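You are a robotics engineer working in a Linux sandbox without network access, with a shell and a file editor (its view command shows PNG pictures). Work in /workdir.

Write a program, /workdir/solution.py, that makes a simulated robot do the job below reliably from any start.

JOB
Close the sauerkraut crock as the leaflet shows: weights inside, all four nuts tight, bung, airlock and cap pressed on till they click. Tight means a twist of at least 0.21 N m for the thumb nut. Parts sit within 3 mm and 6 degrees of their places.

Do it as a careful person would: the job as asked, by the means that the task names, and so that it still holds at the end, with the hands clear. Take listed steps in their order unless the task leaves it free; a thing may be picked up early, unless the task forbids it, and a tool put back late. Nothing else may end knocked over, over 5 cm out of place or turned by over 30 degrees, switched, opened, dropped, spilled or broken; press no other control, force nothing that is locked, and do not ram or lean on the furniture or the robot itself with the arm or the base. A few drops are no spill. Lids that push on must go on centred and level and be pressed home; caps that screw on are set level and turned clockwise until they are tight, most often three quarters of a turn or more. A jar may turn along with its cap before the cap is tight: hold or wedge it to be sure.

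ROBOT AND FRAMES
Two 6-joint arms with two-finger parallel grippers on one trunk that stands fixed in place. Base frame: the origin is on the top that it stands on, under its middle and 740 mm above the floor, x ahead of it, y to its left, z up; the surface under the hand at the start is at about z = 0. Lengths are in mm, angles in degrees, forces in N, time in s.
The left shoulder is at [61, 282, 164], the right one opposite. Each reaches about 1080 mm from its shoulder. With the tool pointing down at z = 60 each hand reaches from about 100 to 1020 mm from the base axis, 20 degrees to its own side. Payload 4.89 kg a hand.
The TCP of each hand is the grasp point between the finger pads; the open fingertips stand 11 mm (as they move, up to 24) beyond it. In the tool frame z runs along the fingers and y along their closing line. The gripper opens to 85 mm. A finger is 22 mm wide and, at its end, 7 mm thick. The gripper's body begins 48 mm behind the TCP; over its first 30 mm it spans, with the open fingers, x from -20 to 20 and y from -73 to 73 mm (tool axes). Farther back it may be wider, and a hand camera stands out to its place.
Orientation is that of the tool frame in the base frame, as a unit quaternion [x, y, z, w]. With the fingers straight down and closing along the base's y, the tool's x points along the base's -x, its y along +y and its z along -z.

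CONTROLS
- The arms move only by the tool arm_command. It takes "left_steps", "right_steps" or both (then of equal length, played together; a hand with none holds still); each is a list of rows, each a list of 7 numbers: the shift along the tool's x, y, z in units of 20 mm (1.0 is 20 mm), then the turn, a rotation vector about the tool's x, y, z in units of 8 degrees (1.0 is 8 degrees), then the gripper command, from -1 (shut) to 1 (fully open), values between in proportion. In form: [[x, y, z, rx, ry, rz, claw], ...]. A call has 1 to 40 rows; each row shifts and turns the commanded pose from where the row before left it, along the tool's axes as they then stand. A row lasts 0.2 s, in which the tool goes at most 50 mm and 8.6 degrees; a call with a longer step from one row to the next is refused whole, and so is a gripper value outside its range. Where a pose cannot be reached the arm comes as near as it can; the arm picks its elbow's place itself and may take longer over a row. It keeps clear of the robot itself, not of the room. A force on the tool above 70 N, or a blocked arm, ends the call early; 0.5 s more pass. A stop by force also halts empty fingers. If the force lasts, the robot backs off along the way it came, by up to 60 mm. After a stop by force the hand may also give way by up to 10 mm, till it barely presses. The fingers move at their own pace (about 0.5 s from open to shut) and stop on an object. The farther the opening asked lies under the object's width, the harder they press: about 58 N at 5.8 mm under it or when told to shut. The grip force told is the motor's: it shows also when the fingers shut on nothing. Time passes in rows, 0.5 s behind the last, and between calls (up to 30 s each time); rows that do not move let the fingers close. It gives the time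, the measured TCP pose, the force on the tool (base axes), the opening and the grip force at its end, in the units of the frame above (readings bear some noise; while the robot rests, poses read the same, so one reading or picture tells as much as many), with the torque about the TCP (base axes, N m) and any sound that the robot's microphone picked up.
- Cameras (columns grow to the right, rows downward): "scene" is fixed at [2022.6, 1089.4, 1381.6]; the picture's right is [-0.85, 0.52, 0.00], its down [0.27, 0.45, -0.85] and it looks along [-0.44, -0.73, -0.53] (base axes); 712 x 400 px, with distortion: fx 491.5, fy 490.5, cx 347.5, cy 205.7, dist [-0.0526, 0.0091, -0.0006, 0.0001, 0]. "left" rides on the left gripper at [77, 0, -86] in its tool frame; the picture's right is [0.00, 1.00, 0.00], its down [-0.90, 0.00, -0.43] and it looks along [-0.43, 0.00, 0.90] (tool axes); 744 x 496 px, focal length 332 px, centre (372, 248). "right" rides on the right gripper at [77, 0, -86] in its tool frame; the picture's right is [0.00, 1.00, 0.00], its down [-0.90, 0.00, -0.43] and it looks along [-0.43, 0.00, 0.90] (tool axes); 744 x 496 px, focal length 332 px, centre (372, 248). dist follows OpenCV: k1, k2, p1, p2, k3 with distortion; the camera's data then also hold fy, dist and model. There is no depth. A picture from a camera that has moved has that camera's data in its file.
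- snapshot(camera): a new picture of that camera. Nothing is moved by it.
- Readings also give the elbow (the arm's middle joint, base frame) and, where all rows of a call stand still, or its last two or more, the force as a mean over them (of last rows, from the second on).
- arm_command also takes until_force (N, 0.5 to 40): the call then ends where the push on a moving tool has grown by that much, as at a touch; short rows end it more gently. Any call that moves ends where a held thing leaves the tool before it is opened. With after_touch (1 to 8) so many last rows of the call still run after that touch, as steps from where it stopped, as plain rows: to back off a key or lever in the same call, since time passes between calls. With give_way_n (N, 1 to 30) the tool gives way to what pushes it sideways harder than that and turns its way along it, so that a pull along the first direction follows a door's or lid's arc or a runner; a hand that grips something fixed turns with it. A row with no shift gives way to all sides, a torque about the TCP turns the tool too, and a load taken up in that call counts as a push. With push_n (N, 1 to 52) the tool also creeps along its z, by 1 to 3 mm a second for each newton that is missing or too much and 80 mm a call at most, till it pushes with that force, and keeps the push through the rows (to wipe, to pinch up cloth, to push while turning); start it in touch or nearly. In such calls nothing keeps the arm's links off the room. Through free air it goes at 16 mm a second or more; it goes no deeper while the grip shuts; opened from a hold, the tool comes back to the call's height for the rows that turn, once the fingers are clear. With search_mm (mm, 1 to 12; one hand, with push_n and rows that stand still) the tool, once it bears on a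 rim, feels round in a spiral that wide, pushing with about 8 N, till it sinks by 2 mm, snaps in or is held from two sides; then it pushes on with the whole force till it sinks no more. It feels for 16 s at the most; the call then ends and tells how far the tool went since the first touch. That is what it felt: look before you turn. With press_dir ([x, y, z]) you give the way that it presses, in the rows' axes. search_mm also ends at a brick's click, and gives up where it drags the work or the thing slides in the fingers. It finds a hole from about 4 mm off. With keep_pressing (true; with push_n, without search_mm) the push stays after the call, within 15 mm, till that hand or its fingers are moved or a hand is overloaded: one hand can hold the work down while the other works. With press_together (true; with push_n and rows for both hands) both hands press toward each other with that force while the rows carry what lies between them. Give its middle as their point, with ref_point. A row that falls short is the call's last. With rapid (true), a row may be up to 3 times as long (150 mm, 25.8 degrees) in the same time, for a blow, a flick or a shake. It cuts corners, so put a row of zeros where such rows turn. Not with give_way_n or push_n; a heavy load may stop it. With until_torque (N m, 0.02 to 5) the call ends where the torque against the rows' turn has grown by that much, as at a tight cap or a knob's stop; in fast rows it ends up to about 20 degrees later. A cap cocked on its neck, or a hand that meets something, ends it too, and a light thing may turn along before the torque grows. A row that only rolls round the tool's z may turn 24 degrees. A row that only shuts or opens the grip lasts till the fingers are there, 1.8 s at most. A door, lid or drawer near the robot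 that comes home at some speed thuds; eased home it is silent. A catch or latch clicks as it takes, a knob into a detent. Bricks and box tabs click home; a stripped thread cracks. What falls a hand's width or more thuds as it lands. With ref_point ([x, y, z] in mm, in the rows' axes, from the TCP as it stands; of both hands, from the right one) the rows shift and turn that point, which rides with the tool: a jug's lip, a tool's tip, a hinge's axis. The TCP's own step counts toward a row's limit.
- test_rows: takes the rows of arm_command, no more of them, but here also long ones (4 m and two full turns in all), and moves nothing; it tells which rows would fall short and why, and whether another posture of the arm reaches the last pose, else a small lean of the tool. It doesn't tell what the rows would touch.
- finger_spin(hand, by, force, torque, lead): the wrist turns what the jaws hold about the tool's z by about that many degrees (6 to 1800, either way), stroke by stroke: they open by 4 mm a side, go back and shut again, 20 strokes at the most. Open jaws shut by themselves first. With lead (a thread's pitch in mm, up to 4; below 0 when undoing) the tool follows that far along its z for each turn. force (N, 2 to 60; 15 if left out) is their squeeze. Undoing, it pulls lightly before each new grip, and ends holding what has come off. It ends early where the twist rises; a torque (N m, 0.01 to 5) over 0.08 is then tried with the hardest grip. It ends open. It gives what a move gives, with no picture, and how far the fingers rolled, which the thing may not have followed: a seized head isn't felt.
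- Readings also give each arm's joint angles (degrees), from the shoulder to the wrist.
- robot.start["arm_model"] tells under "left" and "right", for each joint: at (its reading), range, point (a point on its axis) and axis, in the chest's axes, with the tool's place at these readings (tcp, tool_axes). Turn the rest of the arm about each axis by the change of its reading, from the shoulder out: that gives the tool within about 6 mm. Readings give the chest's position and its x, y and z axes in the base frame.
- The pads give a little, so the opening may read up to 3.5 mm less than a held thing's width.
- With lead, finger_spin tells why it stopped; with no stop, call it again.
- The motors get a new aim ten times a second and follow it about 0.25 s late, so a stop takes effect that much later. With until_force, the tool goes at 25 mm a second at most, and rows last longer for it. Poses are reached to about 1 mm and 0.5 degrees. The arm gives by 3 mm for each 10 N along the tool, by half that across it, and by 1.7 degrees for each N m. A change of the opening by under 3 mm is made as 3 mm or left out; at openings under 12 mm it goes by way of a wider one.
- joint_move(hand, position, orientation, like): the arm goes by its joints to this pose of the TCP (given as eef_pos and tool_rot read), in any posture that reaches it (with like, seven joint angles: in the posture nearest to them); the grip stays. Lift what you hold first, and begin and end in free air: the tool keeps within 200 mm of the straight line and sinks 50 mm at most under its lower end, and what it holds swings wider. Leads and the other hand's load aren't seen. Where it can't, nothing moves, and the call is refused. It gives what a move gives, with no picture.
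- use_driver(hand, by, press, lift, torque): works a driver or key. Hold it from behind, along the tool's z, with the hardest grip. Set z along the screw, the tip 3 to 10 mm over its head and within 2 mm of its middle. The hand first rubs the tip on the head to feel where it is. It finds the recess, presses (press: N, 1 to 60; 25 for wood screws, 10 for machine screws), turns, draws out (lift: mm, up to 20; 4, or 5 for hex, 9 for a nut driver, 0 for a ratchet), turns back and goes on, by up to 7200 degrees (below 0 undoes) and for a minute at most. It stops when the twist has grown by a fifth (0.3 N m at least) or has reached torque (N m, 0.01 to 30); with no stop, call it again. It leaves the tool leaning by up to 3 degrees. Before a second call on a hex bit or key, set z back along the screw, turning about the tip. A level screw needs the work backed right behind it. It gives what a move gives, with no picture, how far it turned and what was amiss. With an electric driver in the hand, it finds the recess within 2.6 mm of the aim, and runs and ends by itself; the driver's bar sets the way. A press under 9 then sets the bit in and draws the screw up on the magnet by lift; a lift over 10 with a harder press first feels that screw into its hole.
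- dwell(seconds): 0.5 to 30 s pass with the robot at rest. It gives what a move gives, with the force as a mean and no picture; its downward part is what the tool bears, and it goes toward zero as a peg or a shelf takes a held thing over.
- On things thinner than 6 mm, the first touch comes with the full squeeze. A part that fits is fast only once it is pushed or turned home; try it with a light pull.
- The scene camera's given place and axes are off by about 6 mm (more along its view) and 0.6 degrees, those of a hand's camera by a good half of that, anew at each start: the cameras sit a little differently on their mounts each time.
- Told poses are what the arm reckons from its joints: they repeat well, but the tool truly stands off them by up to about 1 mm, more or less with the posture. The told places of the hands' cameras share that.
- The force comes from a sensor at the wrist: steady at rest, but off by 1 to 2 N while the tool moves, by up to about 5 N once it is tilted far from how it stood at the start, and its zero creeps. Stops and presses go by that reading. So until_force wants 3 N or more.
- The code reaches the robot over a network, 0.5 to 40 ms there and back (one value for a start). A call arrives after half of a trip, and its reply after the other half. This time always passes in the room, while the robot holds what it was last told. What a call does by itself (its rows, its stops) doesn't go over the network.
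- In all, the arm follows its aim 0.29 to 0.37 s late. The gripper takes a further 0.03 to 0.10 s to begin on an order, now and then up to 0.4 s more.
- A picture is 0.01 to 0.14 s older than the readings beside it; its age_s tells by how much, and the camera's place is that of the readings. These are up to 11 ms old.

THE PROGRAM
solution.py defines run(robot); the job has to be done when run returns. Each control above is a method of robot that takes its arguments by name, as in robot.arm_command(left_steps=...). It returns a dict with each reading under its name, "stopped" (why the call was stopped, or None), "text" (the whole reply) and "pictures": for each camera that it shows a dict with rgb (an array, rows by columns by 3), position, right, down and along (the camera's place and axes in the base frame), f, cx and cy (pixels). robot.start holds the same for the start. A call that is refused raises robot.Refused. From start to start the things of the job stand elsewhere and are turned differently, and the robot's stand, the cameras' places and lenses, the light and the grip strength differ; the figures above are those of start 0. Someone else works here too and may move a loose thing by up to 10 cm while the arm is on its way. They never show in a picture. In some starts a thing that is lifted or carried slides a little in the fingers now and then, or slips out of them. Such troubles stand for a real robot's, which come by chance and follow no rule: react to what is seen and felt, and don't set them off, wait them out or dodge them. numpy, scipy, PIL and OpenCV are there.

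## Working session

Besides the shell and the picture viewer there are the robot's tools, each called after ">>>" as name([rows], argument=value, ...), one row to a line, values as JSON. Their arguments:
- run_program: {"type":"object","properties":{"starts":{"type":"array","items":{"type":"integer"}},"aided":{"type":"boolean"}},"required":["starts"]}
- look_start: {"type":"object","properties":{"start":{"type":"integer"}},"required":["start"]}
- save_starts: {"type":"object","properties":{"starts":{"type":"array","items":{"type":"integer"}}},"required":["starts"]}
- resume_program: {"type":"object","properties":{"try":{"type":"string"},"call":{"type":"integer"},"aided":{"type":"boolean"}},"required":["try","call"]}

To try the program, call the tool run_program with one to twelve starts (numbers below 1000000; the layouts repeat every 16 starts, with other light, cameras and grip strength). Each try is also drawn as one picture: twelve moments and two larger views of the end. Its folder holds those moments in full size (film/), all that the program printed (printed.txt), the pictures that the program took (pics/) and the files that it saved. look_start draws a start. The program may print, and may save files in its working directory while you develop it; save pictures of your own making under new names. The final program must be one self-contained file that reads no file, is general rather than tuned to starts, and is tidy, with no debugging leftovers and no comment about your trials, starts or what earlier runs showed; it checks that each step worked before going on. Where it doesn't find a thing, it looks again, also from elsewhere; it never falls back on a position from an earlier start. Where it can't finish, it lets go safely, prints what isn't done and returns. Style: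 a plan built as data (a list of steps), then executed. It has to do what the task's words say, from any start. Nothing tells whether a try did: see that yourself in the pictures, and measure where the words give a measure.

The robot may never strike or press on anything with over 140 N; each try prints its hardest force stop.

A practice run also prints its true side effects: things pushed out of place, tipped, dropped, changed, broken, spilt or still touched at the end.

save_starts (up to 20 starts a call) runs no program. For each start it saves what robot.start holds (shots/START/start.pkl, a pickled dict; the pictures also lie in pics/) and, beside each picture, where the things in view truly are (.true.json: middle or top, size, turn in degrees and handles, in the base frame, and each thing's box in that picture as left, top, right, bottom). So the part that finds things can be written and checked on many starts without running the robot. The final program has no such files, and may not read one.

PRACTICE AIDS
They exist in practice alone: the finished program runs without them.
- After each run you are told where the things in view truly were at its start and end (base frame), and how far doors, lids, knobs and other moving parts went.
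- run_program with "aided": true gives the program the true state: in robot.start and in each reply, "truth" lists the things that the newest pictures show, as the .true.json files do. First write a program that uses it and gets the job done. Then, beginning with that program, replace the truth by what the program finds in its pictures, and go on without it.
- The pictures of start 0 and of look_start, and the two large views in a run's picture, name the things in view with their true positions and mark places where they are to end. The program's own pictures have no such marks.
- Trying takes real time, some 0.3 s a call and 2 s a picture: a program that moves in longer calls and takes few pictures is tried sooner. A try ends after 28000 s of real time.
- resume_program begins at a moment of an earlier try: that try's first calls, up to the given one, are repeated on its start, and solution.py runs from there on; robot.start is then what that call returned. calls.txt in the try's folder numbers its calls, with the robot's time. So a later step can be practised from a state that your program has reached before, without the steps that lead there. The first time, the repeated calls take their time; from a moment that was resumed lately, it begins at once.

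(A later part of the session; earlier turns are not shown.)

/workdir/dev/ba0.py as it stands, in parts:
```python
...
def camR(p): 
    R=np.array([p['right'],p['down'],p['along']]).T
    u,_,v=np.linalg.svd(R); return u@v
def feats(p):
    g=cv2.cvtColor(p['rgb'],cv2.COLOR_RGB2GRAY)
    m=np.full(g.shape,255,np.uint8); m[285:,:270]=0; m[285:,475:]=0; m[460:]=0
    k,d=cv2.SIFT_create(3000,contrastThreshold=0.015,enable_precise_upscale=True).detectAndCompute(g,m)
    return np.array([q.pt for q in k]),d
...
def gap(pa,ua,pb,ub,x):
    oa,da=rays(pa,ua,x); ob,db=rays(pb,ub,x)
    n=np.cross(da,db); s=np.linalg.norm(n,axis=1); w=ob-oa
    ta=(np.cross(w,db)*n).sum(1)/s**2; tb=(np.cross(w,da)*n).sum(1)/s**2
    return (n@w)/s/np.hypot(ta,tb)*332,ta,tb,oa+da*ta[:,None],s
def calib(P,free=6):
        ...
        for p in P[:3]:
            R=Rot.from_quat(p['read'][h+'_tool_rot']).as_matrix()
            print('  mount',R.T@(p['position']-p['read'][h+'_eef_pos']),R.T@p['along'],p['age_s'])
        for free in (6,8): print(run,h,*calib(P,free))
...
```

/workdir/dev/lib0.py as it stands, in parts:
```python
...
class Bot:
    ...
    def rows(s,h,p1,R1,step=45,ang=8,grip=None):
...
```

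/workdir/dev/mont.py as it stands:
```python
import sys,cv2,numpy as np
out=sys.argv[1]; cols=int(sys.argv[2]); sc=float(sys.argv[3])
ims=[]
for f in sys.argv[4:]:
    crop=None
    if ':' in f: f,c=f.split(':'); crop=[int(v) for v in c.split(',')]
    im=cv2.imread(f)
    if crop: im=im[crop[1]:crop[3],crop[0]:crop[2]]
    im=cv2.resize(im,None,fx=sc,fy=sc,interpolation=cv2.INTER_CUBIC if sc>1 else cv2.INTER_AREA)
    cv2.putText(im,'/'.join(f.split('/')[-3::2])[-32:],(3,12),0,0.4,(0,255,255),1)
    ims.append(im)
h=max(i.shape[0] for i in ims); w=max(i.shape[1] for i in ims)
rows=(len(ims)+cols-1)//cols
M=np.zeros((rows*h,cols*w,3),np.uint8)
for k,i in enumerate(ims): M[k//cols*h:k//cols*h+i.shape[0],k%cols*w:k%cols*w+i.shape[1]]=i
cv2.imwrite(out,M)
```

```bash
cd /workdir; cat > dev/ba1.py <<'EOF'
import sys; sys.path.insert(0,'dev')
from ba0 import *
def matches(P):
    F=[feats(p) for p in P]; M=[]
    for i in range(len(P)):
        for j in range(i):
            m=cv2.BFMatcher().knnMatch(F[i][1],F[j][1],k=2)
            m=[a for a,b in m if a.distance<0.75*b.distance]
            if not m: continue
            qa=np.array([a.queryIdx for a in m]); qb=np.array([a.trainIdx for a in m])
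            e,ta,tb,X,s=gap(P[i],F[i][0][qa],P[j],F[j][0][qb],np.zeros(8))
            ok=(abs(e)<12)&(ta>100)&(tb>100)&(X[:,2]>-900)&(X[:,2]<280)&(s>0.02)
            if ok.sum()>5: M.append((i,j,qa[ok],qb[ok]))
    return F,M
def tracks(P,F,M,x):
    par={}
    def find(a):
        while par.setdefault(a,a)!=a: a=par[a]
        return a
    for i,j,qa,qb in M:
        e=gap(P[i],F[i][0][qa],P[j],F[j][0][qb],x)[0]
        for a,b in zip(qa[abs(e)<1.5],qb[abs(e)<1.5]): par[find((i,a))]=find((j,b))
    G={}
    for k in list(par): G.setdefault(find(k),[]).append(k)
    return [g for g in G.values() if len({i for i,_ in g})==len(g)>=3]
def ba(P,intr=False,sp=0.3,sr=0.04):
    F,M=matches(P)
    y=calib(P)[0]; x0=np.r_[y,0,0]
    T=tracks(P,F,M,x0)
    vi=np.array([i for g in T for i,_ in g]); ti=np.array([k for k,g in enumerate(T) for _ in g]); uv=np.array([F[i][0][a] for g in T for i,a in g])
    n=len(P); RC=np.array([camR(p) for p in P]); PC=np.array([p['position'] for p in P])
    W=np.ones(len(vi))
    def solve(v):
        x=v[:10]; d=v[10:].reshape(n,6)
        R=Rot.from_rotvec(np.radians(d[:,3:])).as_matrix()@RC@Rot.from_rotvec(np.radians(x[3:6])).as_matrix(); O=PC+RC@x[:3]+d[:,:3]
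        nn=(uv+0.5-[372+x[8],248+x[9]])/(332*(1+x[6]/100)); nn=nn*(1+x[7]/100*(nn**2).sum(1,keepdims=True))
        D=np.einsum('kij,kj->ki',R[vi],np.c_[nn,np.ones(len(nn))]); D/=np.linalg.norm(D,axis=1,keepdims=True)
        A=(np.eye(3)-D[:,:,None]*D[:,None,:])*W[:,None,None]
        S=np.zeros((len(T),3,3)); b=np.zeros((len(T),3)); np.add.at(S,ti,A); np.add.at(b,ti,np.einsum('kij,kj->ki',A,O[vi]))
        X=np.linalg.solve(S+1e-9*np.eye(3),b[...,None])[...,0]
        c=np.einsum('kji,kj->ki',R[vi],X[ti]-O[vi])
        return (c[:,:2]/c[:,2:]-nn)*332,X
    pri=np.r_[[10,10,10,2,2,2],[10,10,20,20] if intr==2 else [10,10,1e-3,1e-3] if intr else [1e-3]*4,np.tile([sp]*3+[sr]*3,n)]
    v=np.r_[x0,0,0,np.zeros(6*n)]
    for it in range(3):
        e,X=solve(v); er=np.linalg.norm(e,axis=1); worst=np.zeros(len(T)); np.maximum.at(worst,ti,er)
        keep=(worst<(3,1.2,0.9)[it])[ti]
        r=least_squares(lambda v:np.r_[solve(v)[0][keep].ravel()/0.3,v/pri],v,method='lm'); v=r.x
    e,X=solve(v); sd=np.sqrt(np.diag(np.linalg.inv(r.jac.T@r.jac)))
    X=X[worst<0.9]
    tab=X[abs(X[:,2])<15]; fl=X[X[:,2]<-650]
    print('  x',v[:10],'\n  sd',sd[:10],'n',keep.sum(),'rms %.3f'%e[keep].std(),'table z',np.percentile(tab[:,2],[25,50,75]),len(tab),'floor',np.median(fl[:,2]) if len(fl) else None,'view dev',v[10:].reshape(n,6).std(0))
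    return v
if __name__=='__main__':
  for run in sys.argv[1:]:
    L=pickle.load(open(run+'/log.pkl','rb'))
    for h in ('right','left'):
        P=[p for p in L if p['hand']==h]
        print(run,h)
        for intr in (0,1,2): ba(P,intr)
EOF
time python3 dev/ba1.py runs/006_start0 runs/006_start2
```

```text
runs/006_start0 right
  x [ 0.502 -1.352 -0.829 -0.195  0.373 -0.294  0.     0.     0.    -0.   ] 
  sd [0.13  0.337 0.554 0.021 0.027 0.038 0.001 0.001 0.001 0.001] n 2045 rms 0.166 table z [ 0.72   9.507 13.006] 25 floor -744.3962293641868 view dev [0.143 0.204 0.338 0.021 0.028 0.02 ]
  x [ 0.449 -1.026 -1.779 -0.137  0.388 -0.309  0.357 -0.083  0.     0.   ] 
  sd [0.13  0.369 0.63  0.03  0.028 0.038 0.071 0.078 0.001 0.001] n 2051 rms 0.167 table z [ 6.322 10.489 13.076] 26 floor -743.412551239396 view dev [0.12  0.195 0.305 0.021 0.031 0.027]
  x [ 0.465 -0.986 -1.971 -0.2    0.387 -0.304  0.42  -0.033  0.03   0.418] 
  sd [0.145 0.371 0.659 0.07  0.03  0.038 0.096 0.093 0.144 0.41 ] n 2058 rms 0.168 table z [ 6.073 10.538 13.088] 26 floor -743.7390246733042 view dev [0.119 0.196 0.302 0.02  0.03  0.026]
runs/006_start0 left
  x [ 2.288 -3.836  7.367  0.076  0.219  0.008  0.    -0.    -0.    -0.   ] 
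  sd [0.214 0.446 1.869 0.027 0.059 0.078 0.001 0.001 0.001 0.001] n 2345 rms 0.173 table z [12.924 13.478 13.881] 13 floor -738.3838545028846 view dev [0.115 0.109 0.14  0.025 0.017 0.023]
  x [ 2.033 -3.683  5.949  0.158  0.29  -0.077  1.252 -0.802 -0.    -0.   ] 
  sd [0.222 0.458 1.908 0.035 0.061 0.081 0.254 0.181 0.001 0.001] n 2345 rms 0.172 table z [ 7.842  9.381 10.92 ] 2 floor None view dev [0.141 0.127 0.168 0.033 0.02  0.02 ]
  x [ 2.013 -3.659  5.957  0.306  0.207 -0.063  1.219 -1.027 -0.498 -0.863] 
  sd [0.222 0.46  1.908 0.107 0.071 0.081 0.261 0.22  0.224 0.587] n 2350 rms 0.173 table z [ 9.68  12.964 13.211] 3 floor None view dev [0.16  0.143 0.179 0.034 0.025 0.026]
runs/006_start2 right
  x [ 0.513  0.777  4.054 -0.151 -0.222 -0.124  0.    -0.    -0.    -0.   ] 
  sd [0.136 0.38  0.633 0.024 0.033 0.044 0.001 0.001 0.001 0.001] n 2286 rms 0.192 table z [ 5.11   9.593 12.272] 33 floor -747.4116692308469 view dev [0.149 0.202 0.174 0.022 0.027 0.017]
  x [ 0.533  0.954  1.538 -0.12  -0.221 -0.131  0.649 -0.297 -0.     0.   ] 
  sd [0.135 0.4   0.787 0.029 0.032 0.044 0.113 0.091 0.001 0.001] n 2284 rms 0.192 table z [ 5.795 10.164 12.824] 35 floor -734.6316656921626 view dev [0.183 0.232 0.211 0.027 0.033 0.023]
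  x [ 0.41   0.91   0.587 -0.573 -0.349 -0.104  0.949  0.234 -0.879  2.535] 
  sd [0.143 0.405 0.847 0.091 0.039 0.043 0.145 0.112 0.181 0.546] n 2292 rms 0.192 table z [ 5.82  10.406 12.855] 33 floor -754.1902814372497 view dev [0.14  0.223 0.255 0.027 0.027 0.026]
runs/006_start2 left
  x [-0.618 -1.133  6.628 -0.088  0.073  0.184  0.    -0.    -0.     0.   ] 
  sd [0.185 0.412 1.746 0.025 0.05  0.063 0.001 0.001 0.001 0.001] n 2807 rms 0.157 table z [10.394 12.369 13.152] 20 floor -750.419648481669 view dev [0.204 0.171 0.223 0.02  0.018 0.011]
  x [-0.714 -0.858  5.921 -0.009  0.106  0.134  0.799 -0.539 -0.     0.   ] 
  sd [0.187 0.427 1.766 0.031 0.05  0.064 0.188 0.131 0.001 0.001] n 2808 rms 0.157 table z [ 7.799 12.172 13.598] 12 floor -684.3931026502745 view dev [0.2   0.164 0.208 0.021 0.027 0.011]
  x [-0.766 -0.835  5.913  0.002  0.086  0.14   0.8   -0.556 -0.174 -0.041] 
  sd [0.192 0.428 1.766 0.079 0.053 0.064 0.192 0.151 0.15  0.436] n 2808 rms 0.157 table z [ 9.325 12.686 13.915] 13 floor -684.4394312440346 view dev [0.199 0.166 0.21  0.02  0.025 0.009]
real	1m1.840s
user	1m36.557s
sys	0m2.259s
```

```bash
cd /workdir; ls runs/006_start0/pics/*right.png | head -12 | tr '\n' ' '; python3 dev/mont.py /tmp/m1.png 2 2.6 runs/004_start0/pics/039_right.png:400,0,744,400 runs/006_start0/pics/005_right.png:200,20,544,420;  python3 dev/mont.py /tmp/m2.png 1 2.5 runs/006_start0/pics/000_right.png:0,280,744,496 runs/004_start0/pics/007_left.png:0,280,744,496
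```

```text
runs/006_start0/pics/000_right.png runs/006_start0/pics/003_right.png runs/006_start0/pics/005_right.png runs/006_start0/pics/008_right.png runs/006_start0/pics/010_right.png runs/006_start0/pics/012_right.png runs/006_start0/pics/014_right.png runs/006_start0/pics/017_right.png runs/006_start0/pics/019_right.png runs/006_start0/pics/023_right.png runs/006_start0/pics/025_right.png runs/006_start0/pics/028_right.png 
```

View /tmp/m2.png

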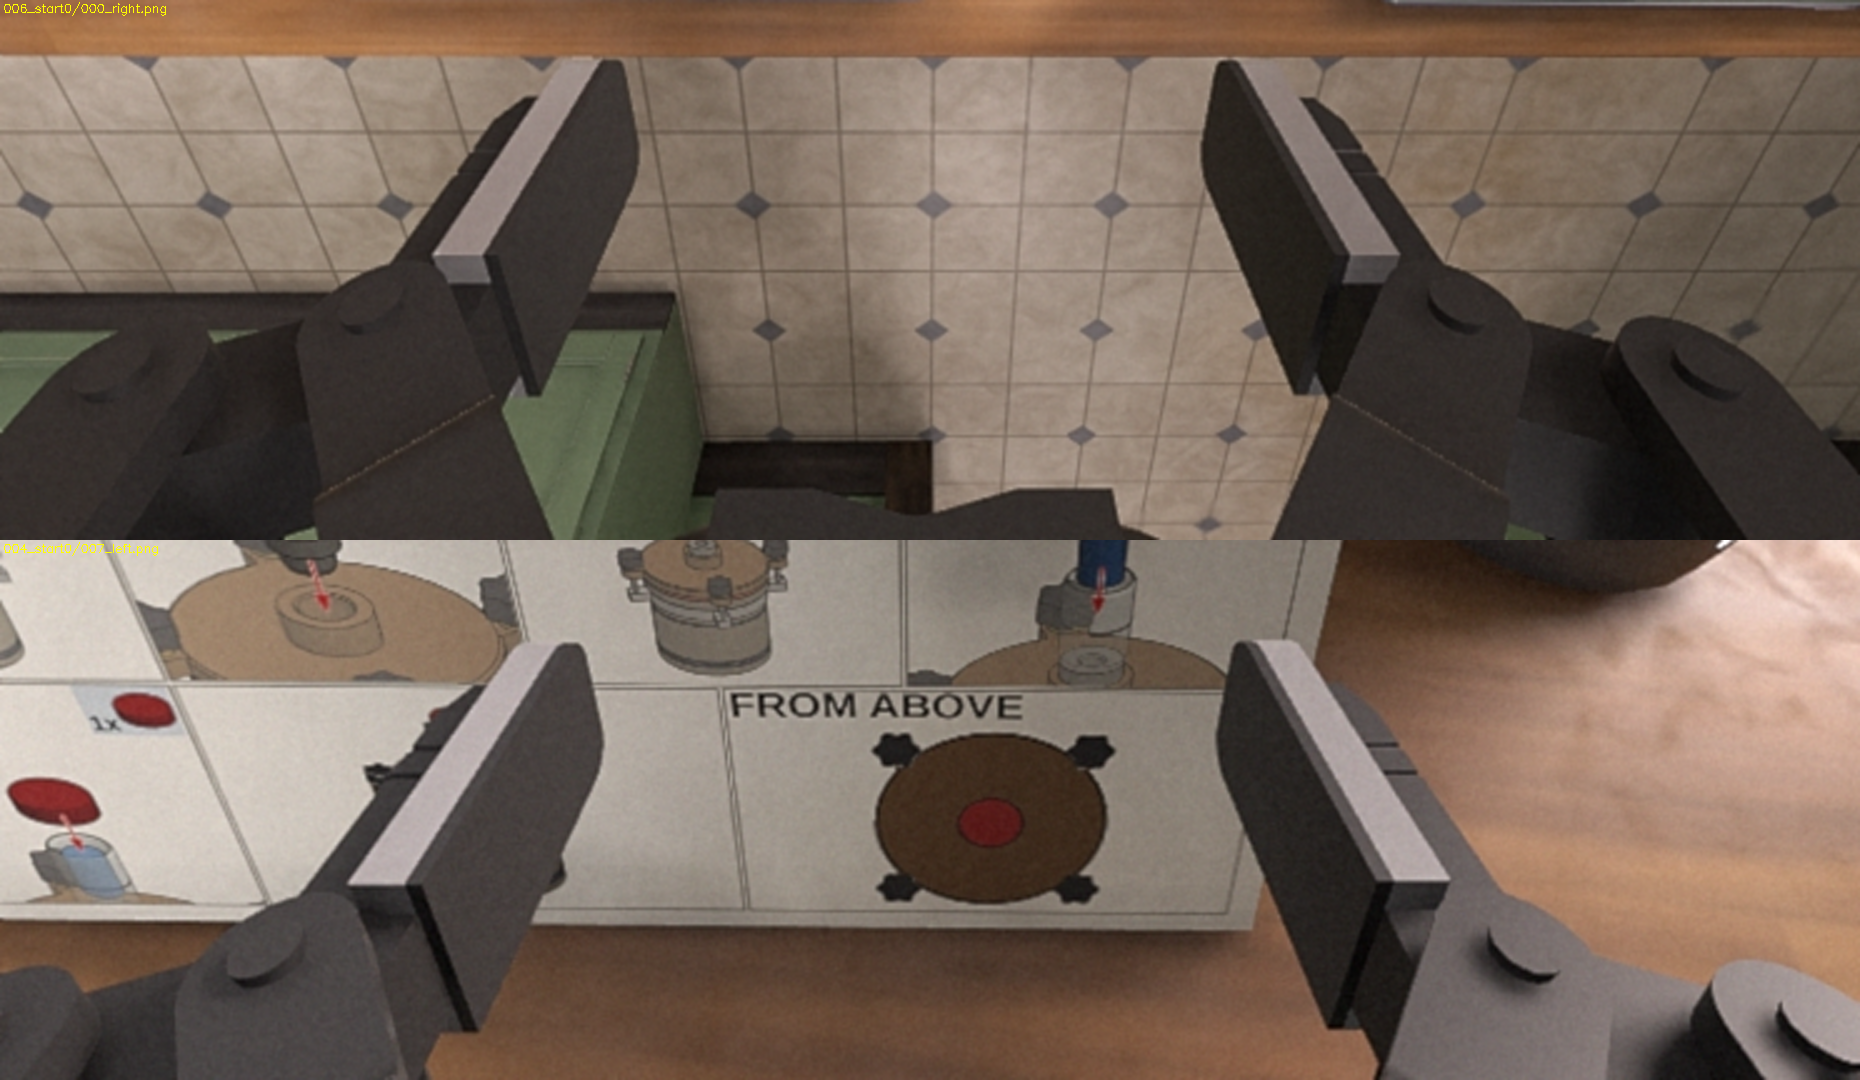

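View /tmp/m1.png

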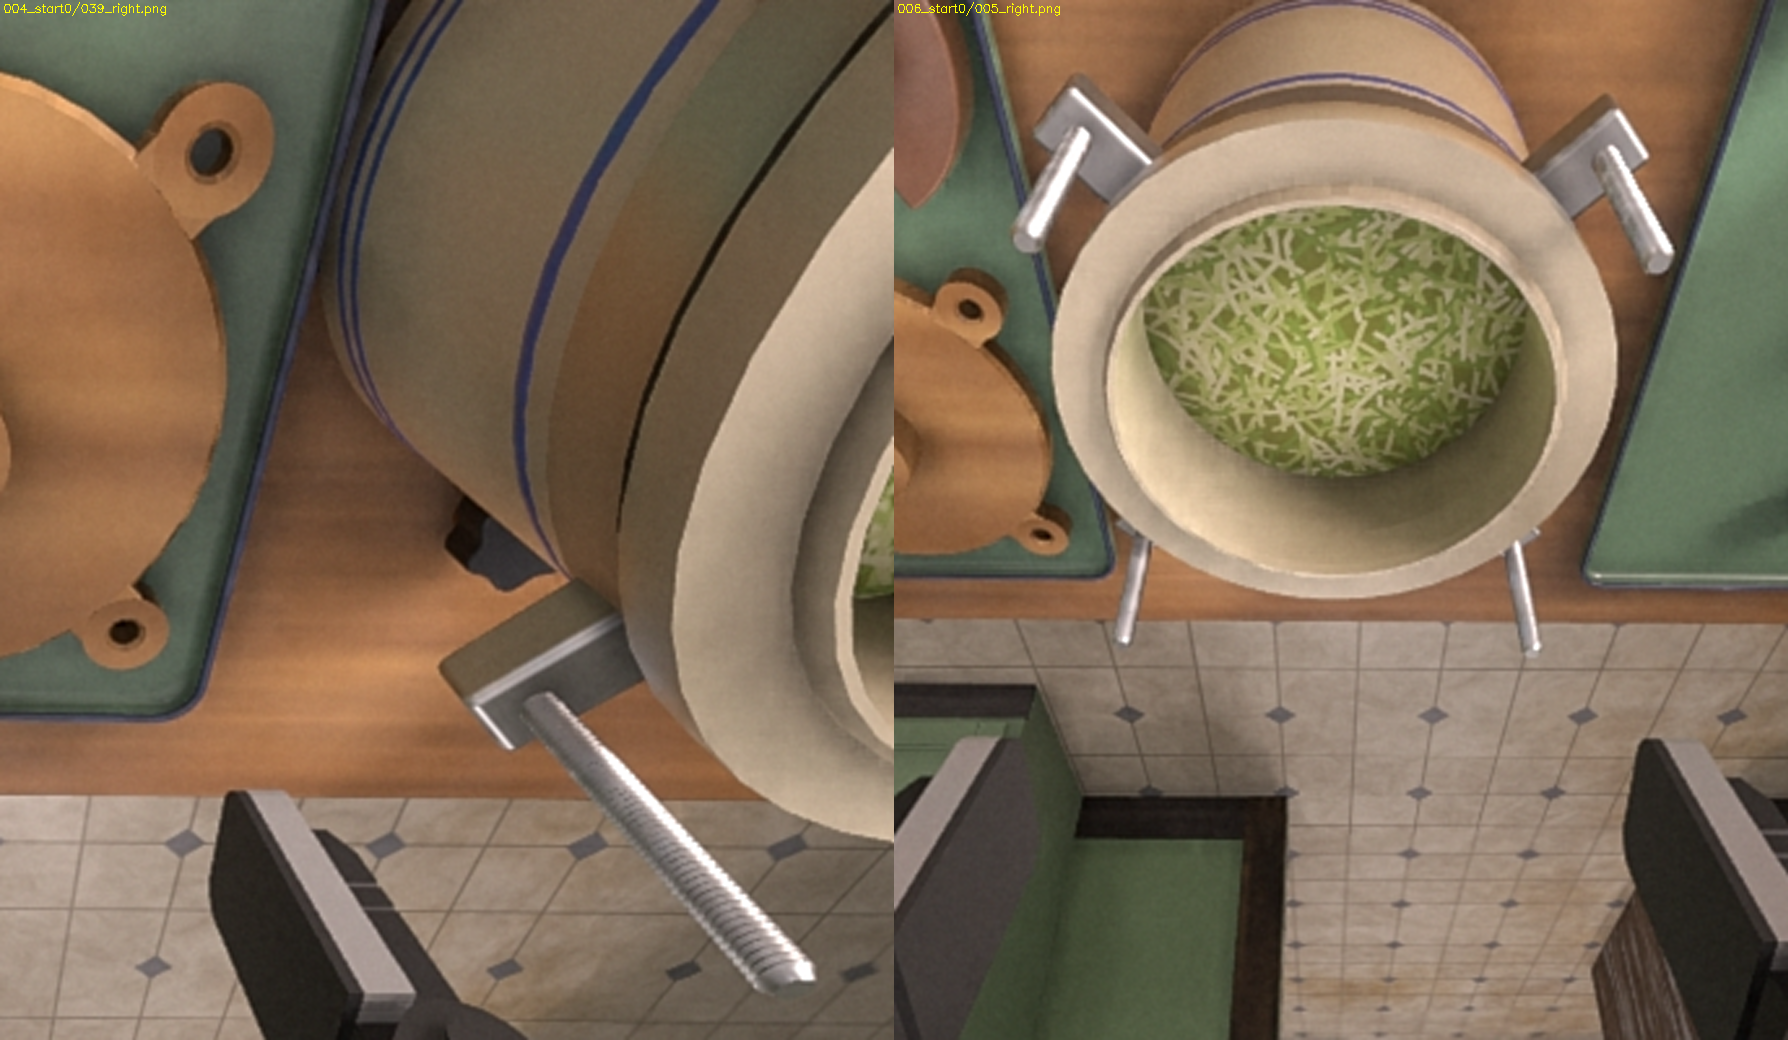

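```bash
mkdir -p /workdir/src && cd /workdir && cat > src/10_geometry.py <<'EOF'
import functools
import itertools

import cv2
import numpy as np
from scipy.spatial.transform import Rotation

# ---------------------------------------------------------------- geometry

X, Y, Z = np.eye(3)


def unit(v):
    return v / np.maximum(np.linalg.norm(v, axis=-1, keepdims=True), 1e-12)


def turn(axis, degrees=1.0):
    """Rotation matrix of the rotation vector axis * degrees."""
    return Rotation.from_rotvec(np.radians(degrees) * np.asarray(axis, float)).as_matrix()


def rotvec(matrix):
    return np.degrees(Rotation.from_matrix(matrix).as_rotvec())


def angle(a, b):
    return float(np.degrees(np.arctan2(np.linalg.norm(np.cross(a, b)), np.dot(a, b))))


def swing(a, b):
    """The smallest rotation that takes direction a to direction b."""
    axis = np.cross(a, b)
    if np.linalg.norm(axis) < 1e-9:
        axis = np.cross(a, X if abs(a[0]) < 0.9 else Y)
    return turn(unit(axis), angle(a, b))


def heading(degrees):
    return turn(Z, degrees)[:, 0]


class Pose:
    """A rigid frame: position p in mm and axes R (as columns)."""

    def __init__(self, p=(0, 0, 0), R=np.eye(3)):
        self.p, self.R = np.array(p, float), np.array(R, float)

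    def __matmul__(self, other):
        return Pose(self.p + self.R @ other.p, self.R @ other.R)

    def __call__(self, points):
        return np.asarray(points, float) @ self.R.T + self.p

    def inv(self):
        return Pose(-self.R.T @ self.p, self.R.T)

    def shifted(self, by):
        return Pose(self.p + by, self.R)

    def nudged(self, twist):
        """Shifted by twist[:3] (mm) and turned about its own origin by twist[3:] (degrees)."""
        return Pose(self.p + twist[:3], turn(twist[3:]) @ self.R)

    def twist_to(self, other):
        return np.r_[other.p - self.p, rotvec(other.R @ self.R.T)]

    @property
    def axis(self):
        return self.R[:, 2]

    @property
    def yaw(self):
        return float(np.degrees(np.arctan2(self.R[1, 0], self.R[0, 0])))

    @property
    def tilt(self):
        return angle(self.axis, Z)


def upright(x, y, z, yaw=0.0):
    return Pose((x, y, z), turn(Z, yaw))


EOF
cat > src/20_shapes.py <<'EOF'
# ---------------------------------------------------------------- shapes

def circle(radius, at=(0, 0), lobes=0, depth=0.0):
    a = np.linspace(0, 2 * np.pi, int(np.clip(5 * radius, 24, 144)), endpoint=False)
    r = radius - depth * (1 - np.cos(lobes * a)) / 2
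    return np.c_[r * np.cos(a), r * np.sin(a)] + at[:2]


def polygon(corners, step=1.5):
    corners = np.asarray(corners, float)
    sides = []
    for a, b in zip(corners, np.roll(corners, -1, 0)):
        n = max(1, round(np.linalg.norm(b - a) / step))
        sides.append(a + (np.arange(n)[:, None] + 0.5) / n * (b - a))
    return np.vstack(sides)


def box(x0, x1, y0, y1, yaw=0.0):
    return polygon([(x0, y0), (x1, y0), (x1, y1), (x0, y1)]) @ turn(Z, yaw)[:2, :2].T


class Shape:
    """A solid made of upright prisms (outline, foot, top), less holes bored from above."""

    CELL = 0.5

    def __init__(self, prisms, holes=()):
        reach = max(np.abs(outline).max() for outline, _, _ in prisms) + 2
        self.half = int(reach / self.CELL)
        self.foot = np.full((2 * self.half + 1,) * 2, np.inf, np.float32)
        self.top = -self.foot
        for outline, z0, z1 in prisms:
            cells = self._cells(outline)
            self.foot[cells] = np.minimum(self.foot[cells], z0)
            self.top[cells] = np.maximum(self.top[cells], z1)
        for outline, z0, _ in holes:
            self.top[self._cells(outline)] = z0
        self.walls = [self._wall(*p) for p in prisms] + [self._wall(o[::-1], a, b) for o, a, b in holes]
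        self.rims = np.concatenate([self._rim(wall, end) for wall in self.walls for end in (0, 1)], axis=1)
        self.hull = np.vstack([np.c_[o, np.full(len(o), z)] for o, z0, z1 in prisms for z in (z0, z1)])
        self.bounds = np.array([self.hull.min(0), self.hull.max(0)])
        self.core = cv2.erode(self.top, np.ones((3, 3)))

    def _cells(self, outline):
        mask = np.zeros(self.foot.shape, np.uint8)
        cv2.fillPoly(mask, [np.int32((outline[:, ::-1] / self.CELL + self.half) * 16)], 1, shift=4)
        return mask > 0

    @staticmethod
    def _wall(outline, z0, z1):
        along = unit(np.roll(outline, -1, 0) - np.roll(outline, 1, 0))
        flat = np.zeros(len(outline))
        return np.c_[outline, flat], np.c_[along, flat], np.c_[along[:, 1], -along[:, 0], flat], z0, z1

    def _rim(self, wall, end):
        points, along, out, *heights = wall
        points = points + heights[end] * Z
        within = points + (0.2 - 0.4 * end) * Z
        free = self.inside(within - 0.8 * out) & ~self.inside(within + 0.8 * out)
        return np.array([points[free], along[free]])

    def inside(self, points, top=None, skin=0.0):
        cell = np.clip(np.rint(points[..., :2] / self.CELL) + self.half, 0, 2 * self.half).astype(int)
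        cell, z = (cell[..., 0], cell[..., 1]), points[..., 2]
        return (z > self.foot[cell] + skin) & (z < (self.top if top is None else top)[cell] - skin)

    def hides(self, points, eye):
        """Whether the solid stands between each point and the eye, both in its own frame."""
        ray = unit(eye - points) + 1e-9
        cuts = (self.bounds[:, None] - points) / ray
        near = np.maximum(cuts.min(0).max(1), 1.0)
        far = np.minimum(cuts.max(0).min(1), np.linalg.norm(eye - points, axis=1))
        hit = near < far
        steps = near[hit, None] + (far - near)[hit, None] * np.linspace(0, 1, 40) ** 1.5
        hit[hit] = self.inside(points[hit, None] + steps[..., None] * ray[hit, None], self.core, 0.2).any(1)
        return hit

    def contour(self, eye):
        """Points and directions of the edges that show from the eye, in the solid's own frame."""
        points, along = [self.rims[0]], [self.rims[1]]
        for outline, _, out, z0, z1 in self.walls:
            facing = ((eye - outline) * out).sum(1) > 0
            heights = np.arange(z0 + 1, z1 - 0.5, 1.2)
            for i in np.flatnonzero(facing != np.roll(facing, 1)):
                side = outline[i] + heights[:, None] * Z
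                side = side[~self.inside(side + 0.8 * out[i]) & self.inside(side - 0.8 * out[i])]
                points.append(side)
                along.append(np.tile(Z, (len(side), 1)))
        points, along = np.vstack(points), np.vstack(along)
        shown = ~self.hides(points, eye) & (np.abs((unit(eye - points) * along).sum(1)) < 0.97)
        return points[shown], along[shown]


EOF
cat > dev/viz.py <<'EOF'
import sys,glob,pickle,json,os
def load_src(upto=99):
    code=''.join(open(f).read() for f in sorted(glob.glob('/workdir/src/*.py')) if int(os.path.basename(f)[:2])<=upto)
    open('/tmp/_all.py','w').write(code)
    return compile(code,'/tmp/_all.py','exec')
EOF
cat > src/40_fit.py <<'EOF'
# ---------------------------------------------------------------- pictures and edge fitting

class View:
    """One picture of a hand camera. mount is the correction of that camera's told place."""

    def __init__(self, picture, mount, tool, width):
        self.rgb = np.ascontiguousarray(picture["rgb"])
        self.tone = cv2.GaussianBlur(np.sqrt(self.rgb / np.float32(255)), (0, 0), 0.7)
        axes = np.array([picture["right"], picture["down"], picture["along"]]).T
        self.told = Pose(picture["position"], Rotation.from_matrix(axes).as_matrix())
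        self.f, self.centre = picture["f"], np.array([picture["cx"], picture["cy"]]) - 0.5
        self.mount, self.tool, self.width = mount, tool, width

    @property
    def camera(self):
        return self.told @ self.mount

    def project(self, points):
        local = self.camera.inv()(points)
        return self.f * local[..., :2] / np.maximum(local[..., 2:], 1.0) + self.centre

    def cast(self, pixel, height):
        """Where the ray through a pixel meets the level plane at this height."""
        camera = self.camera
        ray = camera.R @ np.r_[(np.asarray(pixel) - self.centre) / self.f, 1.0]
        return camera.p + ray * (height - camera.p[2]) / ray[2]

    def shows(self, points, blockers=()):
        size = np.array(self.rgb.shape[1::-1])
        pixels = self.project(points)
        shown = ((pixels > 3) & (pixels < size - 4)).all(1)
        for shape, pose in blockers:
            back = pose.inv()
            shown &= ~shape.hides(back(points), back(self.camera.p))
        return shown

    def sample(self, image, pixels):
        pixels = np.float32(pixels)
        return cv2.remap(image, pixels[..., 0], pixels[..., 1], cv2.INTER_LINEAR, borderMode=cv2.BORDER_REPLICATE)

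    def edges(self, shape, pose, reach, blockers=()):
        """Seeks the picture's edge up to reach pixels across each contour point of the shape.

        Gives the points, the change of their miss per mm of shift, the miss in pixels and the edge's strength.
        """
        points, along = shape.contour(pose.inv()(self.camera.p))
        points, along = pose(points), along @ pose.R.T
        shown = self.shows(points, blockers)
        points, along = points[shown], along[shown]
        if not len(points):
            return points, points, np.zeros(0), np.zeros(0)
        pixels = self.project(points)
        along = unit(self.project(points + 0.1 * along) - pixels)
        across = np.c_[-along[:, 1], along[:, 0]]
        offsets = np.arange(-reach - 1.5, reach + 1.6, 0.5)
        line = pixels[:, None] + offsets[:, None] * across[:, None]
        profile = sum(self.sample(self.tone, line + k * along[:, None]) for k in (-1, 0, 1)) / 3
        step = np.linalg.norm(profile[:, 4:] - profile[:, :-4], axis=2)
        before, here, after, offsets = step[:, :-2], step[:, 1:-1], step[:, 2:], offsets[3:-3]
        peaks = here * ((here >= before) & (here > after))
        best = np.arange(len(points)), (np.sqrt(peaks) * np.exp(-(offsets / reach) ** 2)).argmax(1)
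        bend = np.minimum(before[best] - 2 * here[best] + after[best], -1e-6)
        miss = offsets[best[1]] + np.clip(0.25 * (before[best] - after[best]) / bend, -0.25, 0.25)
        slope = np.stack([((self.project(points + 0.1 * e) - pixels) * across).sum(1) for e in (X, Y, Z)], 1) * 10
        return points, slope, miss, np.clip(peaks[best] / 0.12, 0, 1)


def twist_rows(points, slope, about):
    """The change of the misses per mm of shift and per degree of turn about a point."""
    return np.c_[slope, np.radians(np.cross(points - about, slope))]


def robust_step(rows, miss, strength, scale, spread, strayed):
    """Least-squares step that discounts stray edges and keeps within spread of the first guess."""
    step = np.zeros(rows.shape[1])
    for _ in range(4):
        weight = strength / (1 + ((miss - rows @ step) / scale) ** 2) ** 2
        normal = rows.T @ (rows * weight[:, None]) + np.diag(1 / spread ** 2)
        step = np.linalg.solve(normal, rows.T @ (miss * weight) - strayed / spread ** 2)
    return step


EOF
cat > dev/dims.py <<'EOF'
import sys; sys.path.insert(0,'/workdir/dev')
from viz import *
exec(load_src(49))
np.set_printoptions(suppress=True,precision=2,linewidth=170)
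def mkview(p,mount=None):
    h=p['hand']; r=p['read']
    return View(p,mount or Pose(),Pose(r[h+'_eef_pos'],Rotation.from_quat(r[h+'_tool_rot']).as_matrix()),r[h+'_width'])
def draw(v,items,sc=3,pad=15,crop=True,blockers=()):
    im=cv2.resize(v.rgb[...,::-1],None,fx=sc,fy=sc,interpolation=cv2.INTER_CUBIC); U=[]
    for shape,pose in items:
        P,_=shape.contour(pose.inv()(v.camera.p)); P=pose(P); P=P[v.shows(P,blockers)]; uv=(v.project(P)+0.5)*sc-0.5; U.append(uv)
        for q in uv: im[int(q[1]+.5)-0:int(q[1]+.5)+1+(sc>3),int(q[0]+.5):int(q[0]+.5)+1+(sc>3)]=(255,255,0)
    U=np.vstack(U)
    if crop and len(U):
        a=np.maximum(U.min(0)-pad*sc,0).astype(int); b=(U.max(0)+pad*sc).astype(int); im=im[a[1]:b[1],a[0]:b[0]]
    return im
def mont(ims,cols,out='/tmp/m1.png'):
    h=max(i.shape[0] for i in ims); w=max(i.shape[1] for i in ims); rows=(len(ims)+cols-1)//cols
    M=np.zeros((rows*h,cols*w,3),np.uint8)
    for k,i in enumerate(ims): M[k//cols*h:k//cols*h+i.shape[0],k%cols*w:k%cols*w+i.shape[1]]=i
    s=min(1,2000/M.shape[1],1500/M.shape[0])
    if s<1: M=cv2.resize(M,None,fx=s,fy=s,interpolation=cv2.INTER_AREA)
    cv2.imwrite(out,M)
class Prim:
    """a shape whose contour points can be followed under a change of its dimensions"""
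    def __init__(s,make,par): s.make=make; s.par=dict(par); s.build()
    def build(s):
        s.shape=Shape(*s.make(**s.par)); s.base=s.flat(s.par); s.d={}
    def flat(s,par):
        pr,ho=s.make(**par); return list(pr)+list(ho)
    def deriv(s,local,key):
        from scipy.spatial import cKDTree
        if key not in s.d: s.d[key]=s.flat({**s.par,key:s.par[key]+0.001})
        best=np.full(len(local),9.); out=np.zeros((len(local),3))
        for (o,z0,z1),(o2,y0,y1) in zip(s.base,s.d[key]):
            if len(o)!=len(o2): continue
            dist,i=cKDTree(o).query(local[:,:2]); z=local[:,2]
            dist=dist+np.maximum(0,np.maximum(z0-z,z-z1))+1e-4*np.minimum(abs(z-z0),abs(z-z1))
            m=dist<best; best[m]=dist[m]
            t=(z-z0)/(z1-z0)
            out[m]=np.c_[(o2-o)[i],(y0-z0)*(1-t)+(y1-z1)*t][m]/0.001
        return out
def joint(obs,prims,poses,pspread,mounts,mspread,free,reaches,blk=lambda v,n,k:()):
    """obs: (view, camera key, prim name, pose key or None for the tool)"""
    for reach in reaches:
        idx={}; n=0; sp=[]
        for k in mounts: idx['m',k]=n; n+=6; sp+=list(mspread)
        for k in poses: idx['p',k]=n; n+=6; sp+=list(pspread[k] if isinstance(pspread,dict) else pspread)
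        for k in free: idx[k]=n; n+=1; sp+=[3]
        A=[];E=[];W=[]
        for v,ck,pn,pk in obs:
            v.mount=mounts[ck]; pose=poses[pk] if pk is not None else v.tool
            P,g,e,w=v.edges(prims[pn].shape,pose,reach,blk(v,pn,pk))
            if not len(P): continue
            J=np.zeros((len(P),n)); c=v.camera; r=-twist_rows(P,g,c.p)
            J[:,idx['m',ck]:idx['m',ck]+6]=np.c_[r[:,:3]@v.told.R,r[:,3:]@v.told.R]
            if pk is not None: J[:,idx['p',pk]:idx['p',pk]+6]=twist_rows(P,g,pose.p)
            for k in free:
                if k[0]==pn: J[:,idx[k]]=((prims[pn].deriv(pose.inv()(P),k[1])@pose.R.T)*g).sum(1)
            A.append(J);E.append(e);W.append(w)
        A=np.vstack(A);E=np.concatenate(E);W=np.concatenate(W)
        st=robust_step(A,E,W,max(reach/2,0.8),np.array(sp,float),np.zeros(n))
        for k in mounts: mounts[k]=mounts[k].nudged(st[idx['m',k]:idx['m',k]+6])
        for k in poses: poses[k]=poses[k].nudged(st[idx['p',k]:idx['p',k]+6])
        for k in free: prims[k[0]].par[k[1]]+=st[idx[k]]
        for pn in {k[0] for k in free}: prims[pn].build()
    print('median miss %.3f, within 1px %.2f'%(np.median(abs(E)),np.mean(abs(E)<1)))
    for k in mounts: print('mount',k,Pose().twist_to(mounts[k]))
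    for k in poses: print('pose',k,poses[k].p,'yaw %.2f tilt %.2f'%(poses[k].yaw,poses[k].tilt))
    for pn in {k[0] for k in free}: print(pn,{a:round(float(b),2) for a,b in prims[pn].par.items()})
def crock(rb=65,rf=72,zf0=115,zf=125,rl=57.5,zl=131,ri=55,zc=80,R=87,rs=3,zs=161,b1=95,bw=8,zb0=98,zb1=108):
    pr=[(circle(rb),0,zf0),(circle(rf),zf0,zf),(circle(rl),zf,zl)]
    for a in (45,135,225,315): pr+=[(box(60,b1,-bw,bw,a),zb0,zb1),(circle(rs,R*heading(a)),zb1,zs)]
    return pr,[(circle(ri),zc,zl)]
def defaults(f):
    import inspect; return {k:float(v.default) for k,v in inspect.signature(f).parameters.items()}
EOF
cat > dev/t1.py <<'EOF'
exec(open('/workdir/dev/dims.py').read())
L=pickle.load(open('runs/006_start0/log.pkl','rb'))
V=[mkview(p,Pose().nudged(np.array([0.5,-1.35,-0.83,-0.195,0.373,-0.294]))) for p in L if p['hand']=='right']
c=Prim(crock,defaults(crock))
mont([draw(v,[(c.shape,upright(522,48,0,89))],3) for v in V[1:5:2]],2)
EOF
python3 dev/t1.py
```

```text
(no output)
```

View /tmp/m1.png

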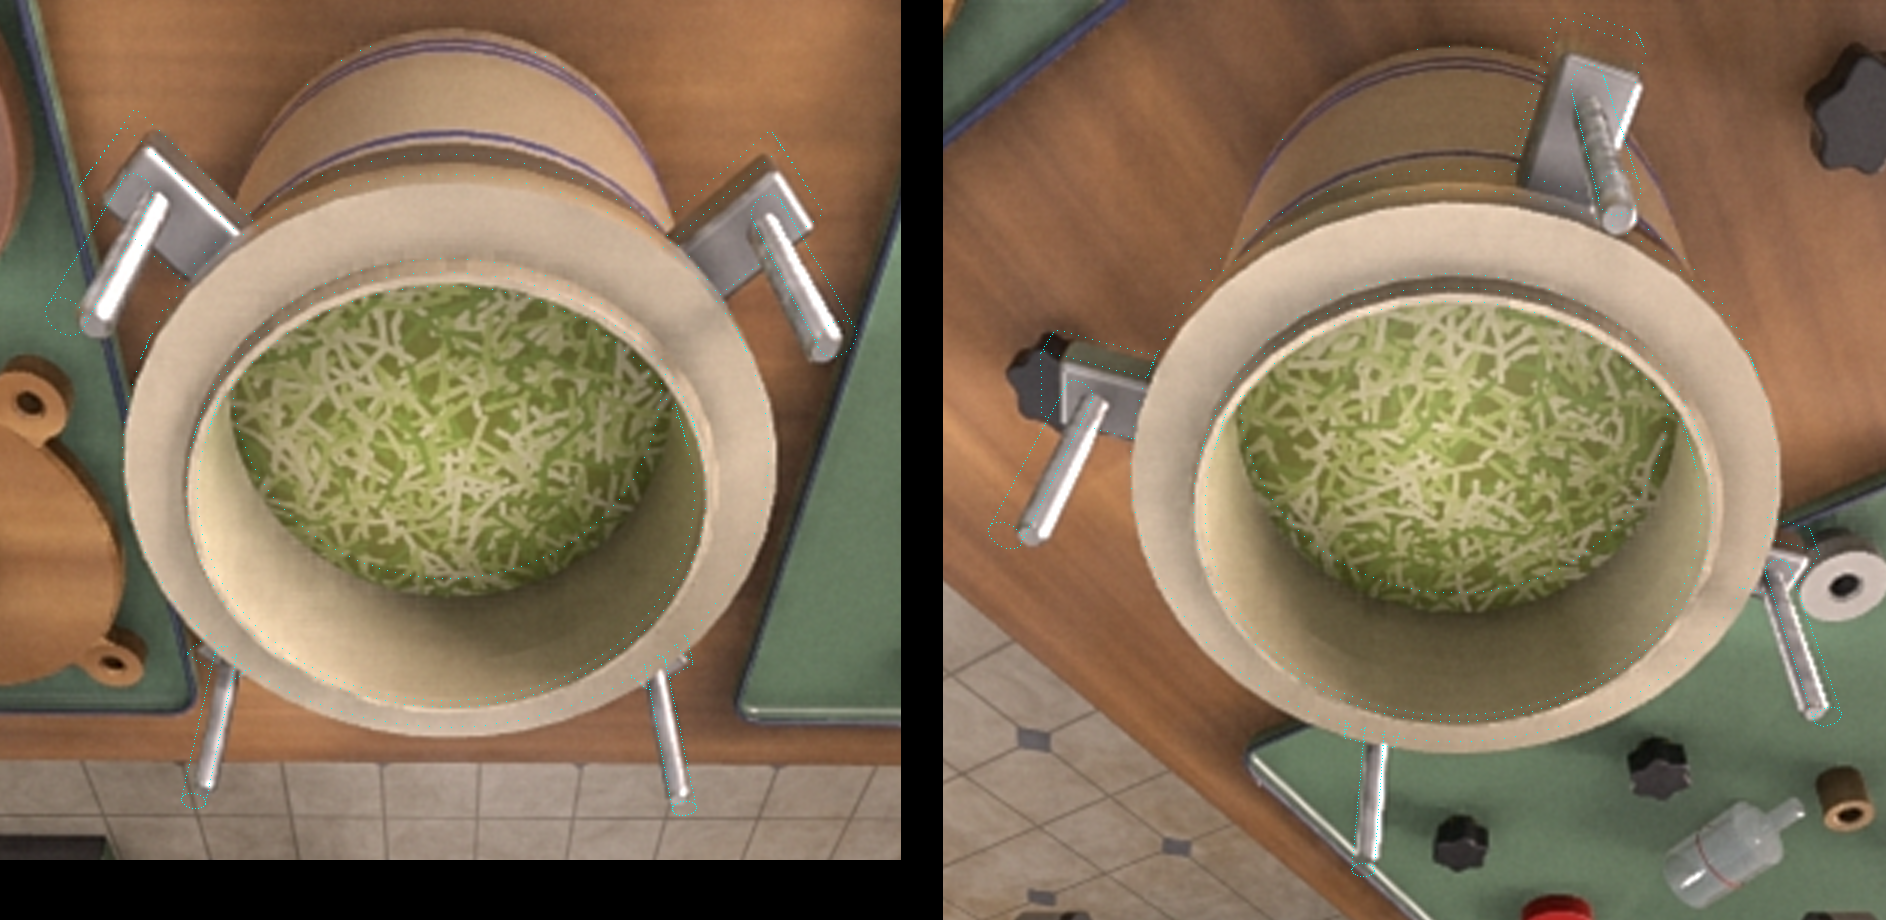

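```bash
cd /workdir; cat > dev/t1.py <<'EOF'
exec(open('/workdir/dev/dims.py').read())
init={('0','right'):[0.5,-1.35,-0.83,-0.195,0.373,-0.294],('0','left'):[2.29,-3.8,7.4,0.076,0.22,0],('2','right'):[0.5,0.78,4.05,-0.15,-0.22,-0.12],('2','left'):[-0.6,-1.1,6.6,-0.09,0.07,0.18]}
mounts={k:Pose().nudged(np.array(v)) for k,v in init.items()}
poses={}; obs=[]
for s,p0 in (('0',upright(522,48,0,89)),('2',upright(510,16,0,9))):
    for p in pickle.load(open(f'runs/006_start{s}/log.pkl','rb')):
        if p['tag']=='crock':
            poses[s,p['hand']]=p0; obs.append((mkview(p),(s,p['hand']),'crock',(s,p['hand'])))
par=defaults(crock); par.update(R=84,b1=91,bw=7,zc=85,ri=56,rl=58)
prims={'crock':Prim(crock,par)}
free=[('crock',k) for k in par if k not in('rf',)]
joint(obs,prims,poses,[3,3,1e-3,1e-3,1e-3,2],mounts,[3,3,3,.3,.3,.3],[],[6,5,4,3])
joint(obs,prims,poses,[3,3,1e-3,1e-3,1e-3,2],mounts,[3,3,3,.3,.3,.3],free,[5,4,3,3,2,2,2,2,2])
pickle.dump(({k:Pose().twist_to(m) for k,m in mounts.items()},prims['crock'].par),open('/tmp/cal.pkl','wb'))
mont([draw(o[0],[(prims['crock'].shape,poses[o[3]])],3) for o in (obs[3],obs[27])],2)
EOF
time python3 dev/t1.py
```

```text
median miss 0.760, within 1px 0.60
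mount ('0', 'right') [-0.7  -3.96  0.55 -0.53  0.69 -0.51]
mount ('0', 'left') [ 1.97 -8.28 11.27 -0.36  0.24 -0.14]
mount ('2', 'right') [ 1.82 -1.5   5.73 -0.38 -0.56  0.15]
mount ('2', 'left') [-0.64 -7.63 11.32 -1.02 -0.05  0.81]
pose ('0', 'right') [521.78  49.09   0.  ] yaw 89.02 tilt 0.00
pose ('0', 'left') [520.62  48.14   0.  ] yaw 88.87 tilt 0.00
pose ('2', 'right') [509.78  16.27   0.  ] yaw 8.88 tilt 0.00
pose ('2', 'left') [509.26  15.71   0.  ] yaw 8.66 tilt 0.00
median miss 0.484, within 1px 0.75
mount ('0', 'right') [-0.35  1.29 -2.09  0.19  0.57 -0.36]
mount ('0', 'left') [ 2.1  -4.17  8.48  0.1   0.23  0.07]
mount ('2', 'right') [ 0.95  2.69  3.48  0.13 -0.32 -0.21]
mount ('2', 'left') [-1.25 -2.61  9.18 -0.25  0.19  0.35]
pose ('0', 'right') [521.83  49.05   0.  ] yaw 88.80 tilt 0.00
pose ('0', 'left') [520.96  48.4    0.  ] yaw 88.75 tilt 0.00
pose ('2', 'right') [509.97  16.17  -0.  ] yaw 9.28 tilt 0.00
pose ('2', 'left') [509.14  15.76   0.  ] yaw 9.29 tilt 0.00
crock {'rb': 66.3, 'rf': 72.0, 'zf0': 120.79, 'zf': 130.33, 'rl': 57.95, 'zl': 133.96, 'ri': 56.05, 'zc': 87.79, 'R': 83.96, 'rs': 2.99, 'zs': 159.72, 'b1': 91.41, 'bw': 7.52, 'zb0': 100.66, 'zb1': 111.34}
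real	0m24.135s
user	0m25.719s
sys	0m0.518s
```

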